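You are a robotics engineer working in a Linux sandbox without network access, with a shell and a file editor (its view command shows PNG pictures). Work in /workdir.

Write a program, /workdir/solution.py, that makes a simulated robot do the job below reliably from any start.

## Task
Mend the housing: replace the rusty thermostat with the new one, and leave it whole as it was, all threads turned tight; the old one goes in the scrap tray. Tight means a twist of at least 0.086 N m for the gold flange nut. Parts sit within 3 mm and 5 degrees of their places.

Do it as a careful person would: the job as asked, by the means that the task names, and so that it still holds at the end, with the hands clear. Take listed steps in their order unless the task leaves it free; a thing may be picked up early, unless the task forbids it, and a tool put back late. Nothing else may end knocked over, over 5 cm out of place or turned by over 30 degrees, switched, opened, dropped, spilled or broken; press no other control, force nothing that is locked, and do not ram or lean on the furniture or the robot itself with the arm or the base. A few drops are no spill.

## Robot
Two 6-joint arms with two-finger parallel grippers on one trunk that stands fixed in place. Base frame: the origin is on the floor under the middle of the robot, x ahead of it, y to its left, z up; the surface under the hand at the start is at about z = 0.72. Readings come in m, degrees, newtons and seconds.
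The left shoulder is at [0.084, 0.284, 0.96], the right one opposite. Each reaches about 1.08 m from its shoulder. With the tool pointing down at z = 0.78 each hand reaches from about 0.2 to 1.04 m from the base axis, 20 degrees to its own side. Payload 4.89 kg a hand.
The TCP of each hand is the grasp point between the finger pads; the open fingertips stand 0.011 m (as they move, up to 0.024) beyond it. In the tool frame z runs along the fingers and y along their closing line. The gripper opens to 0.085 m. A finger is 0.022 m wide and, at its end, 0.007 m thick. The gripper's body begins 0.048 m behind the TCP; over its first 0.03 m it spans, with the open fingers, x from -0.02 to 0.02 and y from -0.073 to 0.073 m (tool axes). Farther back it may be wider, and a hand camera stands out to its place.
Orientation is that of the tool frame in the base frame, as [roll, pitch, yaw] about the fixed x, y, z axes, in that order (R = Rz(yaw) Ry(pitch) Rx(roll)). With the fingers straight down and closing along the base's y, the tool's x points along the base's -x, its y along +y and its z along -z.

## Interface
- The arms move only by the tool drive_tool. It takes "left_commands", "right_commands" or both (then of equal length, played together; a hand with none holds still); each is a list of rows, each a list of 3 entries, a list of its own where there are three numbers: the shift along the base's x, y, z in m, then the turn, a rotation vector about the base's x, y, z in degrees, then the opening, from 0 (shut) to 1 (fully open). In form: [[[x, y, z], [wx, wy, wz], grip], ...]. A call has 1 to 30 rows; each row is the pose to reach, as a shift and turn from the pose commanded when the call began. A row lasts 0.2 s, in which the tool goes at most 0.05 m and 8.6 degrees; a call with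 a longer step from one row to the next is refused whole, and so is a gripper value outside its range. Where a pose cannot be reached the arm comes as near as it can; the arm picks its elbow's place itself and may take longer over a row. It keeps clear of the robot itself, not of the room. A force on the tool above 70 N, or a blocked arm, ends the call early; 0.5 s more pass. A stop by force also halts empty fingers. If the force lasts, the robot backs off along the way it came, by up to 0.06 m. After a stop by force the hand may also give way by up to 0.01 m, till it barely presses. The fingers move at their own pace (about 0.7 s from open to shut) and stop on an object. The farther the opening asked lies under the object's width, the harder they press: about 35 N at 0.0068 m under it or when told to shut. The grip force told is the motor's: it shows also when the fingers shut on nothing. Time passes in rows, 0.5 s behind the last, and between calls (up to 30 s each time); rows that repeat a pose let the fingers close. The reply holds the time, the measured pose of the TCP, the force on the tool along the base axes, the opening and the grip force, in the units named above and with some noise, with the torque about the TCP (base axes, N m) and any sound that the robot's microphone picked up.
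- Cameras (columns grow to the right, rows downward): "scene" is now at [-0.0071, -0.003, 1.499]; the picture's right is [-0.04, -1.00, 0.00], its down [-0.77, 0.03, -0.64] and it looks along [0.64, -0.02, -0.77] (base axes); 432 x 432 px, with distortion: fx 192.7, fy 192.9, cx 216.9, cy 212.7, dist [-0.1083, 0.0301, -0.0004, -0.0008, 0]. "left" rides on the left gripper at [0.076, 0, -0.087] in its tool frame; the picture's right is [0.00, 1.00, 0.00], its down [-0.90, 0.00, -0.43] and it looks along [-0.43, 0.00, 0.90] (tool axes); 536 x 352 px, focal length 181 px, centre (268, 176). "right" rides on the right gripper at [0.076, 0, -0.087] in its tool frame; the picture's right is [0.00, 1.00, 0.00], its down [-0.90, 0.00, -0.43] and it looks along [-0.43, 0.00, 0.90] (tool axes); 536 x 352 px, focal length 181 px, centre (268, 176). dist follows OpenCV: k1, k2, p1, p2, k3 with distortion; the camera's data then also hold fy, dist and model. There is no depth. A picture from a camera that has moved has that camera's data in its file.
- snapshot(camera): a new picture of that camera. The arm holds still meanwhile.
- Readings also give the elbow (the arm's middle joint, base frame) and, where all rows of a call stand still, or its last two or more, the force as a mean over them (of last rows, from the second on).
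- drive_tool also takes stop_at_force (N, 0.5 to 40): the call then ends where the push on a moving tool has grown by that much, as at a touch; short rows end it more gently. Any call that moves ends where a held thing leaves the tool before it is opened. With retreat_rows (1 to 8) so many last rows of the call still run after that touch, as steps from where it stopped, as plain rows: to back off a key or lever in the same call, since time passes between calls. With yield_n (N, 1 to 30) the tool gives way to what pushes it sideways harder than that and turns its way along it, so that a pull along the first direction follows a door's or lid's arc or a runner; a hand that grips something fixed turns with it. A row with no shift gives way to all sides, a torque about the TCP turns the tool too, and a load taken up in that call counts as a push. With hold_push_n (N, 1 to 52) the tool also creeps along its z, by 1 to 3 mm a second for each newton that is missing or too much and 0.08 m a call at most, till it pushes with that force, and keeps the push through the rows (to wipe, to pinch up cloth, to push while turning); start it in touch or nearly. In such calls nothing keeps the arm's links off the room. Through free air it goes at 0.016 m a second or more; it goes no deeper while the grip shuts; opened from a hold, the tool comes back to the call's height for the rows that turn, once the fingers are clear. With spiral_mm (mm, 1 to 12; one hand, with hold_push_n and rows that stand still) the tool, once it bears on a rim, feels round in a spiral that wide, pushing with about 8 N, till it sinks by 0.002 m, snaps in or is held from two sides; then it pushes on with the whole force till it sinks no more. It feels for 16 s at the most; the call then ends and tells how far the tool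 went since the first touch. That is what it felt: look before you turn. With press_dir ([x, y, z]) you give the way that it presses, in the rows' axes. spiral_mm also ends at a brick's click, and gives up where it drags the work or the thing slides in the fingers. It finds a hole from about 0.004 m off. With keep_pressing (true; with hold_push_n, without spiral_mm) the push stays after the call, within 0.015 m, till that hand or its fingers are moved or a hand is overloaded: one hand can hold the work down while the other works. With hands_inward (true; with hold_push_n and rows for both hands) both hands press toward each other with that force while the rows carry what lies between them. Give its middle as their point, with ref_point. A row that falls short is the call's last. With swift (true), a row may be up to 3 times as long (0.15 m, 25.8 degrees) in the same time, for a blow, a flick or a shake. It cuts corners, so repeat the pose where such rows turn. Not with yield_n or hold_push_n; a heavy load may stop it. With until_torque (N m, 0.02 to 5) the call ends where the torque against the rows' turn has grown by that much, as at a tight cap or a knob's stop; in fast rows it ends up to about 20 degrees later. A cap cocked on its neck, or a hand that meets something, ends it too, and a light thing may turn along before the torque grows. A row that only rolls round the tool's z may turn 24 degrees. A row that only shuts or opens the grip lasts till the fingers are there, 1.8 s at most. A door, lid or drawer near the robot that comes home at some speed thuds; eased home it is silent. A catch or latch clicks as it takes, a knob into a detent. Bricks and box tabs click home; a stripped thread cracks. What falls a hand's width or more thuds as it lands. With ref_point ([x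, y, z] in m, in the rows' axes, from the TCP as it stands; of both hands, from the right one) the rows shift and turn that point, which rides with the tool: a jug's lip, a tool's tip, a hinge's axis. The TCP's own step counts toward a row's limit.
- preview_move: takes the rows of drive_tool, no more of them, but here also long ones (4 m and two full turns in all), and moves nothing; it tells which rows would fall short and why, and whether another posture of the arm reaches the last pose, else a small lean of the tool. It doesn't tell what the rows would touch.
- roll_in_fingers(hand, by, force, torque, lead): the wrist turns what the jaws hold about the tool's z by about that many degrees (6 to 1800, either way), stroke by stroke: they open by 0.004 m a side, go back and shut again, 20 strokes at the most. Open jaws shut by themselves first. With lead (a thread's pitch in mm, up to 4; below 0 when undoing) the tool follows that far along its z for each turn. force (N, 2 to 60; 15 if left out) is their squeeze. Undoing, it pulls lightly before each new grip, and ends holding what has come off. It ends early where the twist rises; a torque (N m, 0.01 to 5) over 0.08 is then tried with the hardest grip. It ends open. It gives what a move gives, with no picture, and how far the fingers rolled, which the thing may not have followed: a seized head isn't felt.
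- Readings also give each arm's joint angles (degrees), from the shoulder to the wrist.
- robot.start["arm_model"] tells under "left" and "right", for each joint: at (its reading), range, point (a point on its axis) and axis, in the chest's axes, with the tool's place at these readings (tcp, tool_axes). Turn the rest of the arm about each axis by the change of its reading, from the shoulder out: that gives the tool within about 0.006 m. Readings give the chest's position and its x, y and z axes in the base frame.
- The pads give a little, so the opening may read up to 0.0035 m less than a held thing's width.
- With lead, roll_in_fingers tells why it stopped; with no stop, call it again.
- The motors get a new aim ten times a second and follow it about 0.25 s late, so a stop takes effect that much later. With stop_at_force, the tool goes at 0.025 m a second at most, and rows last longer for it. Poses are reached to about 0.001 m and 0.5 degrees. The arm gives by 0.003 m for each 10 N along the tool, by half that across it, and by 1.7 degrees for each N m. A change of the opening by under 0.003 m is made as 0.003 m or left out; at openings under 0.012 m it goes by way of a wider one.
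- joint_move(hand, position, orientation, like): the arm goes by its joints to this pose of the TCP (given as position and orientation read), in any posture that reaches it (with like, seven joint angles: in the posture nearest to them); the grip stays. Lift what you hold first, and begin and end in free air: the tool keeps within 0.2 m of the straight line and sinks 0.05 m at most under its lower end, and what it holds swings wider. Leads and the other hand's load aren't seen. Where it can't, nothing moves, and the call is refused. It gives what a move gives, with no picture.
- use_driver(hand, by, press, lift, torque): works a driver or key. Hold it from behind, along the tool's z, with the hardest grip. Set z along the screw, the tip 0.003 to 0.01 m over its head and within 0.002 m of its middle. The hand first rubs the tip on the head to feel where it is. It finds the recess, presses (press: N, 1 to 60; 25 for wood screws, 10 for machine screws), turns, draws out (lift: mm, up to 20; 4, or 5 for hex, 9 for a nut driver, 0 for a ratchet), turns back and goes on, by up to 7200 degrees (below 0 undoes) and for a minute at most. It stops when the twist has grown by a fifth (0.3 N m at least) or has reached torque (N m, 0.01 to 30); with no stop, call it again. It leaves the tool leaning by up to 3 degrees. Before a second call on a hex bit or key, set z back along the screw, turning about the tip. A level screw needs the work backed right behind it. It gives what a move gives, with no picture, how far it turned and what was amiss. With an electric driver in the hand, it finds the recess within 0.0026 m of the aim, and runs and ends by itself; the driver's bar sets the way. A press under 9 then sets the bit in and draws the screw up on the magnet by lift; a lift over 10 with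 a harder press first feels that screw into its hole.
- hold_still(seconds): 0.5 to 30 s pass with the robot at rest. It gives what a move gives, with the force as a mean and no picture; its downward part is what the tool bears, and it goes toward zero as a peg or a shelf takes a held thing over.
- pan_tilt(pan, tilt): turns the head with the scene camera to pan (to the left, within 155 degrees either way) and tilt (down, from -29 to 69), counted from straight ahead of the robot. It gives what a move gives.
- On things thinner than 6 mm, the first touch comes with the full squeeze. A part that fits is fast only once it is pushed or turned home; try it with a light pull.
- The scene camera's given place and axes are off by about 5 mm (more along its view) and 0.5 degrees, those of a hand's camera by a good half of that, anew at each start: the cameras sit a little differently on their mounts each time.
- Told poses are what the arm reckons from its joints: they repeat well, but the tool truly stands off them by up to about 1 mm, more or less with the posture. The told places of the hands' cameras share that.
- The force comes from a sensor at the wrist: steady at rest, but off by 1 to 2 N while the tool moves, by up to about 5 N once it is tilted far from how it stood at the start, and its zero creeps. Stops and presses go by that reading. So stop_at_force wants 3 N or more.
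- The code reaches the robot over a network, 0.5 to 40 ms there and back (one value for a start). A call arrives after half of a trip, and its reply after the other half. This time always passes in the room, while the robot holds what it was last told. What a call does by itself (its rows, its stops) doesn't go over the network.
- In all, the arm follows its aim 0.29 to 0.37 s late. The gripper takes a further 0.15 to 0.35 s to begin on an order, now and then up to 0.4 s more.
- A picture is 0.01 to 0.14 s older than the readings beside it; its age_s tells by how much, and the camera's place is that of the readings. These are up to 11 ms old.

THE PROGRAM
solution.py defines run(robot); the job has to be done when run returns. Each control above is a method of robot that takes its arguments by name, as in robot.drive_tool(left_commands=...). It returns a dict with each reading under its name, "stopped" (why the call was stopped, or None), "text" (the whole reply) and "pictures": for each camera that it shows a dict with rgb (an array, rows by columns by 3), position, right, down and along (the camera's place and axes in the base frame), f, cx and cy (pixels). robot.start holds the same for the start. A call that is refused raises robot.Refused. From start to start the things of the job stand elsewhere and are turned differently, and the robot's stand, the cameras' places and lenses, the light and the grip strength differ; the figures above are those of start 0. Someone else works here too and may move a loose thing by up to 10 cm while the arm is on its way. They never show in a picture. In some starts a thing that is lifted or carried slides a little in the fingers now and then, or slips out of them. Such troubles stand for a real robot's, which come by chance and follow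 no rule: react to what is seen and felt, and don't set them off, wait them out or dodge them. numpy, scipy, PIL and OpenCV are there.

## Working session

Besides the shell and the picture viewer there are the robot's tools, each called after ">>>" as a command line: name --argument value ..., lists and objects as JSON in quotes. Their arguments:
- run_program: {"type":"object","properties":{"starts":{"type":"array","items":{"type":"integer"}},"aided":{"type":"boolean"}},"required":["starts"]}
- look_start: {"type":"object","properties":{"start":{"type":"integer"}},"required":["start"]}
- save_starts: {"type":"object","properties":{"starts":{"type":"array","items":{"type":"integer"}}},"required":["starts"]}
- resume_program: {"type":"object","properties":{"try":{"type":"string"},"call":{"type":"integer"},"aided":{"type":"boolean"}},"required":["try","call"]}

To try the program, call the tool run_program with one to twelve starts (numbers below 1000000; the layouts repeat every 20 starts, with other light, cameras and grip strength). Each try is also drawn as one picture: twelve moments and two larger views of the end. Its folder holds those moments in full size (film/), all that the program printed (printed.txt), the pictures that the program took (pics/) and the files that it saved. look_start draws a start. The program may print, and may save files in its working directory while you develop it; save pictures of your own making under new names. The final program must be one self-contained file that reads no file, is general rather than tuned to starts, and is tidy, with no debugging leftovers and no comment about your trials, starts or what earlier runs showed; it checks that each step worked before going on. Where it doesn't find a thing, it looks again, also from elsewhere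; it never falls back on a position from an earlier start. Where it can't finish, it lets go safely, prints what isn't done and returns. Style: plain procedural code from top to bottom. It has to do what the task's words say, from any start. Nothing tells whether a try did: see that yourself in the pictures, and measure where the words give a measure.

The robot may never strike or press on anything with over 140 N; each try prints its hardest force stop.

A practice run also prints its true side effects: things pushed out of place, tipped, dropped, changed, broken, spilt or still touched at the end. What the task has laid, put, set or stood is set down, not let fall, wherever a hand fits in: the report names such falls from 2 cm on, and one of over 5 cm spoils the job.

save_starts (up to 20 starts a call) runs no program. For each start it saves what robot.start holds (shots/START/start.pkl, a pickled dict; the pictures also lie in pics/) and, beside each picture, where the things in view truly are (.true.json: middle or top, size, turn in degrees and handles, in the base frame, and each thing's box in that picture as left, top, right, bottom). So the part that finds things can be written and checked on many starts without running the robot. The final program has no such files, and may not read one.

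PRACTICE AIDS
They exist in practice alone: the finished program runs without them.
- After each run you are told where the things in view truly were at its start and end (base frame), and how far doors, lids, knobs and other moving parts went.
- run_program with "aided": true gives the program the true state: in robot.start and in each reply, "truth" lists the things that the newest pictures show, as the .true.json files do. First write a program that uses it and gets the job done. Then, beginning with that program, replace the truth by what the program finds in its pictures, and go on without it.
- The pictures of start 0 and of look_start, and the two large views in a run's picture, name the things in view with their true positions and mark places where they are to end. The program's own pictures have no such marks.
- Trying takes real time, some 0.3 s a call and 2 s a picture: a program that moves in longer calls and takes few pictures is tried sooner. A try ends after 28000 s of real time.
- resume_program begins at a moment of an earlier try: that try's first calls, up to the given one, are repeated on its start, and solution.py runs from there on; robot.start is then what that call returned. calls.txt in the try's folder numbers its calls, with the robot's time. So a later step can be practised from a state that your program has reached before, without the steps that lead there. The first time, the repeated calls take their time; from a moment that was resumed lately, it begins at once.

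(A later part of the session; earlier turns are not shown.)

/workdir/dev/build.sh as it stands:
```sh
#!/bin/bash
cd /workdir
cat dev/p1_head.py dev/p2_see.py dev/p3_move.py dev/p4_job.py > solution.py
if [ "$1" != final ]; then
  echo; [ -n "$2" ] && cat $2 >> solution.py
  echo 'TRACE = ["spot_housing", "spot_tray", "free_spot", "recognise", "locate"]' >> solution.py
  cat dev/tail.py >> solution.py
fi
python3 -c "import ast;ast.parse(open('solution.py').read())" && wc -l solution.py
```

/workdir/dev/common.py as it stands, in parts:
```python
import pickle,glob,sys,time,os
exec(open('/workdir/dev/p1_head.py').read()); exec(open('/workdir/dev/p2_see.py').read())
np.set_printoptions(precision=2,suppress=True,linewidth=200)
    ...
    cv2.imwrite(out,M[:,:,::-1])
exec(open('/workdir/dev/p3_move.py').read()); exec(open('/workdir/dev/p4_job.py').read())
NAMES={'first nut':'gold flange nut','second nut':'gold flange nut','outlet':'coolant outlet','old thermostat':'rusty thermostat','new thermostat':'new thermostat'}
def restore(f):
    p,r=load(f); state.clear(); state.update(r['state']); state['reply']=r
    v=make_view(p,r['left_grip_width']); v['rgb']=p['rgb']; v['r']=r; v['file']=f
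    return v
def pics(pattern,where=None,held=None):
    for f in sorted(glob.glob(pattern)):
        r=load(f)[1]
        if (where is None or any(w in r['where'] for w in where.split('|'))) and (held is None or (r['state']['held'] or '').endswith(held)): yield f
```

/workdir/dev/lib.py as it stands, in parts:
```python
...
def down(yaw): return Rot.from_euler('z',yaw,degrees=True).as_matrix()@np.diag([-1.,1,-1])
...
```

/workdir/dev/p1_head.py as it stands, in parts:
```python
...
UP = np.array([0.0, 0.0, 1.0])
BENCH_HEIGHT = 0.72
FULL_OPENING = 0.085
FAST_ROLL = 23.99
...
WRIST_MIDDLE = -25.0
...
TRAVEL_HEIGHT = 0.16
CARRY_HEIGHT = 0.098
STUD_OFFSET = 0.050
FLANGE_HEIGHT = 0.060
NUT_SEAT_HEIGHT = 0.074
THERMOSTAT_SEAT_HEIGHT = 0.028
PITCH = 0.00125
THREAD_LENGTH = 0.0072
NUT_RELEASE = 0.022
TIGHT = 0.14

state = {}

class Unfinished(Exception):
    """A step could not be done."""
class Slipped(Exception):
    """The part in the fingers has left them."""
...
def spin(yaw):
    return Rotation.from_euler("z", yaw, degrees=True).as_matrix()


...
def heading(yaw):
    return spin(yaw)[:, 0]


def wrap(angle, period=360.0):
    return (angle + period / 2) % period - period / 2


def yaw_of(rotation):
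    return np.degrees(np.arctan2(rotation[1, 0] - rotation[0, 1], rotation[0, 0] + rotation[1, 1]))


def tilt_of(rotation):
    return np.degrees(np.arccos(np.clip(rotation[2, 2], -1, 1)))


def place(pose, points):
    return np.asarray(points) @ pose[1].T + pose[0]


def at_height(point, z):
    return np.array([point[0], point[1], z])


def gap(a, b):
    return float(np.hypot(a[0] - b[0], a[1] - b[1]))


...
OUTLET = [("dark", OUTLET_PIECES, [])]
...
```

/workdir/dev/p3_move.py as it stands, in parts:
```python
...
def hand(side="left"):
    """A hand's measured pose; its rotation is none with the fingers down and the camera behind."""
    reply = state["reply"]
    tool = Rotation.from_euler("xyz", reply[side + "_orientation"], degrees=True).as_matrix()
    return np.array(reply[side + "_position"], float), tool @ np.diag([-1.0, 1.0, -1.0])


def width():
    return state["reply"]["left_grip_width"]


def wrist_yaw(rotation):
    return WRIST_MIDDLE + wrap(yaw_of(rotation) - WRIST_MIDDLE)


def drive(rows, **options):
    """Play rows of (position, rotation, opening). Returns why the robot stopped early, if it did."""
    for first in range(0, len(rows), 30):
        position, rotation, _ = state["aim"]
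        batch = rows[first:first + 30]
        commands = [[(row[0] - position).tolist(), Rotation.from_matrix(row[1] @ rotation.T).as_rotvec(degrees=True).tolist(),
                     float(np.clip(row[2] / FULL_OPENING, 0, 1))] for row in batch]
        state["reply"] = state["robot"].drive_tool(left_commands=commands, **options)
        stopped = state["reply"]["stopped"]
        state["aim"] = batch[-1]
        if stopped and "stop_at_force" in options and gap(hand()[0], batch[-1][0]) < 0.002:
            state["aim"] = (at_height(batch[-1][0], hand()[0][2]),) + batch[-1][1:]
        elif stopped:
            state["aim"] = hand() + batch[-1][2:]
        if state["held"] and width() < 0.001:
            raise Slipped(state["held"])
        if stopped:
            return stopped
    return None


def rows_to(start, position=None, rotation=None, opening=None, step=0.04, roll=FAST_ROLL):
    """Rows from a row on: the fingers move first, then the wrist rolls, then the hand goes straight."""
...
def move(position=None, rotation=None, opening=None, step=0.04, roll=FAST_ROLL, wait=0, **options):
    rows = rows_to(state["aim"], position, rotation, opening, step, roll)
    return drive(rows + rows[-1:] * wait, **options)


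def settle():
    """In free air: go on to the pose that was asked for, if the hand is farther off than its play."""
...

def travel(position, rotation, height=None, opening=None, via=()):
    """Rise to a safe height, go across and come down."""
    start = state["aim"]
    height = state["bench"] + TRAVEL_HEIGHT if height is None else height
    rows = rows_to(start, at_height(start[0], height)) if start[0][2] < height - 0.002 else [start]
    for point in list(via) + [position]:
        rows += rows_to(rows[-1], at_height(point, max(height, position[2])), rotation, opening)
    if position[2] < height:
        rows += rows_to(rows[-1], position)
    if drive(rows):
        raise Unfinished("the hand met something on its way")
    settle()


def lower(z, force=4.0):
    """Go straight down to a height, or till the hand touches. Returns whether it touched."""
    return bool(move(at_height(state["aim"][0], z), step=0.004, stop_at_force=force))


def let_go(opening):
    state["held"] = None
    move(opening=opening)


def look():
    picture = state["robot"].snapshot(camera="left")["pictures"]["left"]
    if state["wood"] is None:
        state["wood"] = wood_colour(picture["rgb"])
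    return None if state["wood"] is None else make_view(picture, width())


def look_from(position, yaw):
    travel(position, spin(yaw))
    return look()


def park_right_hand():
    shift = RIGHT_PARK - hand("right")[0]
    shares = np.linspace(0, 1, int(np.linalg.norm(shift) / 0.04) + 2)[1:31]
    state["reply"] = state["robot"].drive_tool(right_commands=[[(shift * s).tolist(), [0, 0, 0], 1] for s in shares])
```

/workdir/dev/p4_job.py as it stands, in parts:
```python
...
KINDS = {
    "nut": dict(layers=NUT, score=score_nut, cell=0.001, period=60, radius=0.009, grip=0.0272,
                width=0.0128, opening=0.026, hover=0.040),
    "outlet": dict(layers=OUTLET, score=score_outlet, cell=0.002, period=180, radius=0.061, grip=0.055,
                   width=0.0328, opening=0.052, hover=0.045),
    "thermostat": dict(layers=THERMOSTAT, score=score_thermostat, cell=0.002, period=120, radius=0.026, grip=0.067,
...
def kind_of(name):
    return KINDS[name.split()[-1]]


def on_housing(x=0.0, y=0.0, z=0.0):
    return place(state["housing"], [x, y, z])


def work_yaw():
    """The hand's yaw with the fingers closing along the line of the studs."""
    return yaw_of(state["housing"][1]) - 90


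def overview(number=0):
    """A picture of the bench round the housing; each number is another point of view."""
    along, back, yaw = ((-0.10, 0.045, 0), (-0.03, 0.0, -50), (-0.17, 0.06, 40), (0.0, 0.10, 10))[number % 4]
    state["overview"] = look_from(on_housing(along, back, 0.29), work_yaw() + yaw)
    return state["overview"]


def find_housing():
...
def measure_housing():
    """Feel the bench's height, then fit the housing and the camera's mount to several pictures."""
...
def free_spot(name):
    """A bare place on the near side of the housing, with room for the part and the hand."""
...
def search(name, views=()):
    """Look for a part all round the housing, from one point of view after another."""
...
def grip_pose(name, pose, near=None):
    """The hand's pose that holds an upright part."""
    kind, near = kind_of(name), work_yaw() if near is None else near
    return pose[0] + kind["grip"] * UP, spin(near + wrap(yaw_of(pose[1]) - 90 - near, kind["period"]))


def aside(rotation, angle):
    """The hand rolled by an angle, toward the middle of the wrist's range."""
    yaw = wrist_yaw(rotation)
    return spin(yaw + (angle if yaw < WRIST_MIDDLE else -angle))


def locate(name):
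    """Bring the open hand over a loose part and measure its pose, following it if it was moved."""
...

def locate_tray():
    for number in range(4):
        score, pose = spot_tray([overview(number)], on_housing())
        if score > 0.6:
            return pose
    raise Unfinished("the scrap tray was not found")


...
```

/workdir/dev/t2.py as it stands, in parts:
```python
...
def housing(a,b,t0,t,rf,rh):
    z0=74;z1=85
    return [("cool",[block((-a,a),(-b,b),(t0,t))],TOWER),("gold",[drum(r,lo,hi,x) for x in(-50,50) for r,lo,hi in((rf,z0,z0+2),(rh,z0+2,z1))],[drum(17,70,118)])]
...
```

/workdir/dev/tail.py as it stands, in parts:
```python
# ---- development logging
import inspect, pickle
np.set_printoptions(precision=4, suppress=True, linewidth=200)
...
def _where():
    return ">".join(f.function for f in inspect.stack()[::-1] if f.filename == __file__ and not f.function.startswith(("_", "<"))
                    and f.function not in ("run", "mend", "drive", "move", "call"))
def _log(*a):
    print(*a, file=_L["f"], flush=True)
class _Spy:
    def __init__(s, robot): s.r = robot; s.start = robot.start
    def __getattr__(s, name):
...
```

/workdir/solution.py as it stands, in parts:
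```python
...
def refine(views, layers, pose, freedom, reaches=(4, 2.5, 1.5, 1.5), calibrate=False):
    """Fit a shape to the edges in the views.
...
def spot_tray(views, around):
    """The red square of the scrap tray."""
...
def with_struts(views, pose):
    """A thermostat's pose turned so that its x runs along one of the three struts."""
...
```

```bash
cd /workdir; mkdir -p dev/old; cp dev/p*.py dev/old/; python3 - <<'E'
import re
p=open('dev/p3_move.py').read()
p=p.replace('''        if state["held"] and width() < 0.001:
''','''        if state["held"] and (width() < 0.001 or "left the tool" in (stopped or "")):
''')
p=p.replace('''def travel(position, rotation, height=None, opening=None, via=()):
    """Rise to a safe height, go across and come down."""
    start = state["aim"]
    height = state["bench"] + TRAVEL_HEIGHT if height is None else height
    rows = rows_to(start, at_height(start[0], height)) if start[0][2] < height - 0.002 else [start]
    for point in list(via) + [position]:
        rows += rows_to(rows[-1], at_height(point, max(height, position[2])), rotation, opening)
    if position[2] < height:
        rows += rows_to(rows[-1], position)
''','''def travel(position, rotation, height=None, opening=None, via=()):
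    """Rise to a safe height, go across and come down; gently with a part in the fingers."""
    start, step = state["aim"], 0.02 if state["held"] else 0.04
    height = state["bench"] + TRAVEL_HEIGHT if height is None else height
    rows = rows_to(start, at_height(start[0], height), step=step) if start[0][2] < height - 0.002 else [start]
    for point in list(via) + [position]:
        rows += rows_to(rows[-1], at_height(point, max(height, position[2])), rotation, opening, step)
    if position[2] < height:
        rows += rows_to(rows[-1], position, step=step)
''')
open('dev/p3_move.py','w').write(p)

p=open('dev/p4_job.py').read()
a=p.index('def locate_tray():')
p=p[:a]+'''def locate_tray(views=()):
    for number in range(-len(views), 4):
        score, pose = spot_tray([views[number] if number < 0 else overview(number)], on_housing())
        if score > 0.6:
            return pose
    raise Unfinished("the scrap tray was not found")


# ---------------------------------------------------------------- taking and putting

def hold_upright(name, foot_height):
    """Note that the fingers hold an upright part on their middle line."""
    state["held"], state["hold"] = name, ((foot_height - hand()[0][2]) * UP, spin(90))


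def held_pose():
    return place(hand(), state["hold"][0]), hand()[1] @ state["hold"][1]


def hand_for(pose):
    """The hand's pose that brings the held part to a pose."""
    rotation = pose[1] @ state["hold"][1].T
    return pose[0] - rotation @ state["hold"][0], rotation


def check_hold():
    """The outlet's ears show whether it has turned in the fingers."""
    view = look()
    if state["held"] == "outlet":
        seen, support = refine([view], OUTLET, held_pose(), [3, 3, 3, 0, 0, 10], (8, 5, 3, 2, 1.5))
        slide = yaw_of(seen[1] @ held_pose()[1].T)
        if support > 0.4 and abs(slide) > 1.5:
            state["hold"] = state["hold"][0], state["hold"][1] @ spin(slide)


def shut_on(name):
    """Shut the fingers. Returns whether they stop at the part's width."""
    move(opening=0.0)
    return kind_of(name)["width"] - 0.0012 < width() < kind_of(name)["width"] + 0.0026


def take(name, position, rotation):
    """From above a part: come down on it and shut the fingers. Returns whether they hold it."""
    move(at_height(position, position[2] + 0.016), rotation, step=0.02)
    settle()
    return not lower(position[2], 5.0) and shut_on(name)


def fetch(name):
    """Pick an upright part up from the bench. Gripping it from two sides in turn centres it."""
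    kind = kind_of(name)
    for _ in range(4):
        position, rotation = grip_pose(name, locate(name))
        held = take(name, position, aside(rotation, 60 if kind["period"] == 60 else 90))
        for _ in range(3):
            if held and kind["period"] == 60 and width() > kind["width"] + 0.0006:
                rotation = aside(rotation, 30)
            if held:
                move(opening=kind["width"] + 0.009, rotation=rotation)
                held = shut_on(name)
            if held and width() < kind["width"] + 0.0006:
                hold_upright(name, state["bench"])
                look()
                return
        move(position + kind["hover"] * UP, opening=kind["opening"], step=0.02)
    raise Unfinished(f"the {name} could not be picked up")


def carry(pose):
    """Carry the held part to a pose, over the housing. A nut goes round the outlet's spigot."""
    position, rotation = hand_for(pose)
    start, via = state["aim"][0], []
    nearest = min(gap(start + share * (position - start), on_housing()) for share in np.linspace(0, 1, 30))
    if state["held"].endswith("nut") and nearest < STUD_OFFSET - 0.004:
        ends = sorted((start, position), key=lambda point: gap(point, on_housing()))
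        side = state["housing"][1][:, 1]
        via = [ends[0] + 0.06 * side * (1 if (ends[1] - on_housing()) @ side > 0 else -1)]
    travel(position, rotation, state["bench"] + CARRY_HEIGHT + position[2] - pose[0][2], via=via)


def release():
    """Open the fingers and draw them back from the part."""
    kind = kind_of(state["held"])
    state["places"][state["held"]] = held_pose()
    let_go(kind["opening"])
    move(place(state["aim"], kind["hover"] * UP), step=0.02)


def put_down(height):
    """Lower the held part onto a surface at some height and let go. Returns False if it meets anything else."""
    goal = hand()[0][2] + height - held_pose()[0][2]
    if not lower(goal - 0.012, 3.5) or hand()[0][2] > goal + 0.006:
        return False
    release()
    look()
    return True


def lay_down(name):
    for attempt in range(4):
        spot = free_spot(name)
        carry((spot + 0.02 * UP, spin(work_yaw() + 90)))
        check_hold()
        if put_down(spot[2]):
            state["places"][name] = at_height(state["places"][name][0], spot[2]), spin(yaw_of(state["places"][name][1]))
            return True
        state["bad spots"].append(spot)
        overview(attempt)
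    raise Unfinished(f"no free place was found for the {name}")


def seat(pose, rim):
    """Lower the held part into its place; where it comes down on the rim, feel round for the way in."""
    def touch(offset):
        check_hold()
        position, rotation = hand_for(pose)
        move(position + offset + (rim + 0.003) * UP, rotation)
        settle()
        lower(position[2] - 0.005)
        return hand()[0][2] - position[2]

    carry((pose[0] + (rim + 0.01) * UP, pose[1]))
    offsets = [np.zeros(3)] + [r / 1000 * heading(a + 25 * r) for r in (1.2, 2.4) for a in range(0, 360, 60)]
    heights = []
    for offset in offsets:
        heights.append(touch(offset))
        if heights[-1] < rim / 3:
            return True
        move(hand()[0] + 0.004 * UP)
    step_down = max(heights) - min(heights) > rim / 2
    return step_down and touch(offsets[np.argmin(heights)]) < min(heights) + 0.001


def inspect(name, pose):
    """Look at a part from two sides. Returns whether it sits at a pose."""
    kind = kind_of(name)
    views = [look_from(pose[0] + (kind["grip"] + kind["hover"]) * UP, work_yaw() + yaw) for yaw in (50, -50)]
    seen, support = refine(views, kind["layers"], pose, [3, 3, 3, 4, 4, 5 if name == "outlet" else 0])
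    state["places"][name] = seen
    _log("   inspect", name, (seen[0] - pose[0]) * 1000, tilt_of(seen[1]), yaw_of(seen[1] @ pose[1].T), support)
    return support > 0.4 and gap(seen[0], pose[0]) < 0.002 and abs(seen[0][2] - pose[0][2]) < 0.003 and tilt_of(seen[1]) < 4


# ---------------------------------------------------------------- the threads

def stroke_ends():
    middle = WRIST_MIDDLE - 10 + wrap(work_yaw() - WRIST_MIDDLE + 10, 60)
    return middle - 119.9, middle + 119.9


def regrip(name, position, yaw):
    rows = rows_to(state["aim"], position, spin(yaw), NUT_RELEASE)
    drive(rows + rows_to(rows[-1], opening=0.0))
    if not 0.0115 < width() < 0.0155:
        raise Slipped(name)


def comes_off(name):
    """Pull lightly on the gripped nut. If it comes along, it is held from then on."""
    before = state["aim"][0].copy(), hand()[0][2]
    move(before[0] + 0.003 * UP, wait=1)
    if hand()[0][2] < before[1] + 0.0017:
        move(before[0])
        return False
    hold_upright(name, hand()[0][2] - KINDS["nut"]["grip"])
    return True


def unscrew(name, side):
    """Turn a nut off its stud, feeling meanwhile where the stud stands, and end holding it."""
    first, last = stroke_ends()
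    position = on_housing(side * STUD_OFFSET, 0, NUT_SEAT_HEIGHT + KINDS["nut"]["grip"])
    top, felt = position[2] + THREAD_LENGTH, []
    travel(position + 0.025 * UP, spin(first), opening=0.024)
    if not take(name, position, spin(first)):
        raise Unfinished(f"the {name} could not be gripped")
    for stroke in range(16):
        felt.append(hand()[0])
        move(rotation=spin(last))
        felt.append(hand()[0])
        position = at_height(np.mean(felt[-8:], axis=0), min(position[2] + PITCH * (last - first) / 360, top))
        state["studs"][side] = at_height(position, state["bench"])
        if position[2] > top - 0.0003 and comes_off(name):
            move(at_height(position, state["bench"] + CARRY_HEIGHT + KINDS["nut"]["grip"]), step=0.01)
            look()
            return
        regrip(name, position, first)
    raise Unfinished(f"the {name} did not come off")


def twist():
    return state["reply"]["left_ft_torque"][2]


def tighten(zero):
    """Turn on in small steps. Returns whether the nut then holds against the wanted twist."""
    twists = [0.0]
    for step in range(14):
        move(rotation=spin(wrist_yaw(state["aim"][1]) - (2.5 if twists[-1] < TIGHT - 0.03 else 1.2)), wait=1)
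        twists.append(twist() - zero)
        if np.mean(twists[-2:]) > TIGHT:
            return True
        if step > 3 and np.mean(twists[-3:]) < 0.04:
            break
    return False


def screw_on(name, side):
    """Set the held nut on its stud and turn it tight. Returns False if the thread doesn't catch."""
    last, first = stroke_ends()
    stud = state["studs"][side]
    if not seat((stud + (NUT_SEAT_HEIGHT + THREAD_LENGTH) * UP, spin(work_yaw() + 90)), 0.006):
        return not lay_down(name)
    let_go(NUT_RELEASE)
    zero = twist()
    bottom = stud[2] + NUT_SEAT_HEIGHT + KINDS["nut"]["grip"]
    z, yaw = min(hand()[0][2], bottom + THREAD_LENGTH + 0.001) - 0.001, first
    for stroke in range(16):
        regrip(name, at_height(stud, max(z, bottom)), yaw)
        z -= PITCH * (first - last) / 360
        near_end = z < bottom - 0.0005
        if move(rotation=spin(last), roll=8 if near_end else FAST_ROLL, until_torque=0.1 if near_end else 0.15):
            if wrist_yaw(state["aim"][1]) > last + 30 and tighten(zero):
                move(hand()[0] + 0.035 * UP, opening=NUT_RELEASE, step=0.02)
                look()
                return True
        elif stroke == 2 and comes_off(name):
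            return not lay_down(name)
        yaw = first - (first - wrist_yaw(state["aim"][1]) + 1) % 60 + 1
    raise Unfinished(f"the {name} did not get tight")


# ---------------------------------------------------------------- the job

def lift_out(name, height):
    """Take a part from its place in the middle of the housing."""
    kind = kind_of(name)
    position = on_housing(z=height + kind["grip"])
    travel(position + kind["hover"] * UP, spin(work_yaw()), opening=kind["opening"])
    if not take(name, position, spin(work_yaw())):
        raise Unfinished(f"the {name} could not be gripped")
    hold_upright(name, state["bench"] + height)
    move(position + 0.004 * UP, step=0.002)
    if move(on_housing(z=CARRY_HEIGHT + kind["grip"]), step=0.01, stop_at_force=20):
        move(position, step=0.01, stop_at_force=5)
        state["held"] = None
        raise Unfinished(f"the {name} is stuck")
    look()


def old_thermostat_yaw():
    """Which way the old thermostat's struts point, to the nearest sixth of a turn from the studs."""
    seated = on_housing(z=THERMOSTAT_SEAT_HEIGHT), state["housing"][1]
    views = [look_from(on_housing(z=0.135), work_yaw() + yaw) for yaw in (-70, 0)]
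    turned = wrap(yaw_of(with_struts(views, seated)[1] @ seated[1].T), 120)
    return yaw_of(seated[1]) + 60 * round(turned / 60)


def scrap():
    """Set the held thermostat down in the tray, following the tray if it was moved."""
    for _ in range(6):
        floor = state["tray"][0] + 0.004 * UP
        carry((at_height(floor, state["bench"] + CARRY_HEIGHT), held_pose()[1]))
        state["tray"] = locate_tray([look()])
        if gap(state["tray"][0], floor) < 0.008:
            move(hand()[0] - 0.06 * UP, step=0.02)
            if put_down(floor[2]):
                return True
    raise Unfinished("the old thermostat could not be put in the tray")


def fit(name, pose, rim):
    """Put the held part in its place in the housing. Returns whether it then sits there."""
    if not seat(pose, rim):
        return not lay_down(name)
    release()
    return inspect(name, pose)


def retrieve(name):
    where = at_height(state["places"][name][0], state["bench"] + 0.17)
    for yaw in (-100, -35, 30, 95):
        look_from(where, work_yaw() + yaw)
    fetch(name)


def handle(name, get, put):
    """Get a part and put it where it goes, taking it up again if it slips or doesn't end there."""
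    for attempt in range(6):
        try:
            retrieve(name) if attempt else get()
            if put():
                return
        except Slipped:
            state["held"] = None
            state["places"][name] = at_height(hand()[0], state["bench"]), spin(work_yaw() + 90)
            look()
    raise Unfinished(f"the {name} could not be brought to its place")


def mend():
    park_right_hand()
    find_housing()
    state["places"]["new thermostat"] = search("new thermostat", measure_housing())
    for name, side in NUTS:
        handle(name, lambda: unscrew(name, side), lambda: lay_down(name))
    line = state["studs"][1] - state["studs"][-1]
    state["housing"] = state["studs"][-1] + line / 2, spin(np.degrees(np.arctan2(line[1], line[0])))
    overview()
    handle("outlet", lambda: lift_out("outlet", FLANGE_HEIGHT), lambda: lay_down("outlet"))
    state["tray"] = locate_tray()
    seats = {"new thermostat": ((on_housing(z=THERMOSTAT_SEAT_HEIGHT), spin(old_thermostat_yaw())), 0.003),
             "outlet": ((on_housing(z=FLANGE_HEIGHT), state["housing"][1]), 0.027)}
    handle("old thermostat", lambda: lift_out("old thermostat", THERMOSTAT_SEAT_HEIGHT), scrap)
    for name, (pose, rim) in seats.items():
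        handle(name, lambda: fetch(name), lambda: fit(name, pose, rim))
        del state["places"][name]
    for name, side in NUTS:
        handle(name, lambda: fetch(name), lambda: screw_on(name, side))
        del state["places"][name]


def stand_clear():
    """Set down what the fingers hold, open them and lift the hand."""
    if state["held"]:
        try:
            lay_down(state["held"])
        except (Unfinished, Slipped):
            state["held"] = None
            lower(state["bench"])
    let_go(width() + 0.01)
    move(hand()[0] + 0.05 * UP, step=0.02)
    move(at_height(hand()[0], state["bench"] + 0.29))


def run(robot):
    state.clear()
    state.update(robot=robot, reply=robot.start, wood=None, mount=np.zeros(6), bench=BENCH_HEIGHT, held=None,
                 places={}, studs={})
    state["bad spots"] = []
    state["aim"] = hand() + (FULL_OPENING,)
    try:
        mend()
    except (Unfinished, robot.Refused) as trouble:
        print("Not done:", trouble)
    stand_clear()
    look()
'''
open('dev/p4_job.py','w').write(p)
p=open('dev/p1_head.py').read()
p=p.replace('TIGHT = 0.14\n','TIGHT = 0.14\nNUTS = (("first nut", -1), ("second nut", 1))\n')
open('dev/p1_head.py','w').write(p)
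t=open('dev/tail.py').read()
t=t.replace('import inspect, pickle','import inspect as _inspect, pickle').replace('in inspect.stack()','in _inspect.stack()').replace('def __init__(s, robot): s.r = robot; s.start = robot.start','def __init__(s, robot): s.r = robot; s.start = robot.start; s.Refused = robot.Refused')
open('dev/tail.py','w').write(t)
E
sed -i 's/"recognise", "locate"\]/"recognise", "locate", "old_thermostat_yaw"]/' dev/build.sh; dev/build.sh dev; python3 -m pyflakes solution.py 2>/dev/null | head
cat > dev/t11.py <<'E'
from common import *
for f in pics('runs/010_start*/v*.pkl','scrap>look'):
    v=restore(f); s,p=spot_tray([v],on_housing()); t=[t for t in v['r']['truth'] if t['name']=='scrap tray']
    print(f,round(s,2),p[0],t[0].get('top') if t else None)
E
python3 dev/t11.py
```

```text
1092 solution.py
runs/010_start10/v021.pkl 0.65 [ 0.43 -0.13  0.72] [0.431, -0.133, 0.724]
runs/010_start11/v027.pkl 0.65 [ 0.44 -0.03  0.72] [0.444, -0.025, 0.724]
runs/010_start12/v021.pkl 0.68 [ 0.54 -0.12  0.72] [0.542, -0.117, 0.724]
runs/010_start5/v021.pkl 0.64 [ 0.51 -0.15  0.72] [0.516, -0.149, 0.724]
runs/010_start6/v021.pkl 0.67 [ 0.46 -0.18  0.72] [0.459, -0.18, 0.724]
runs/010_start7/v021.pkl 0.68 [ 0.49 -0.04  0.72] [0.491, -0.039, 0.724]
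runs/010_start8/v021.pkl 0.66 [ 0.43 -0.06  0.72] [0.429, -0.064, 0.724]
runs/010_start9/v021.pkl 0.68 [ 0.47 -0.1   0.72] [0.467, -0.102, 0.724]
```

```bash
cd /workdir; sed -i 's/        if score > 0.6:/        if score > 0.42:/' dev/p4_job.py; dev/build.sh dev
```

```text
1092 solution.py
```

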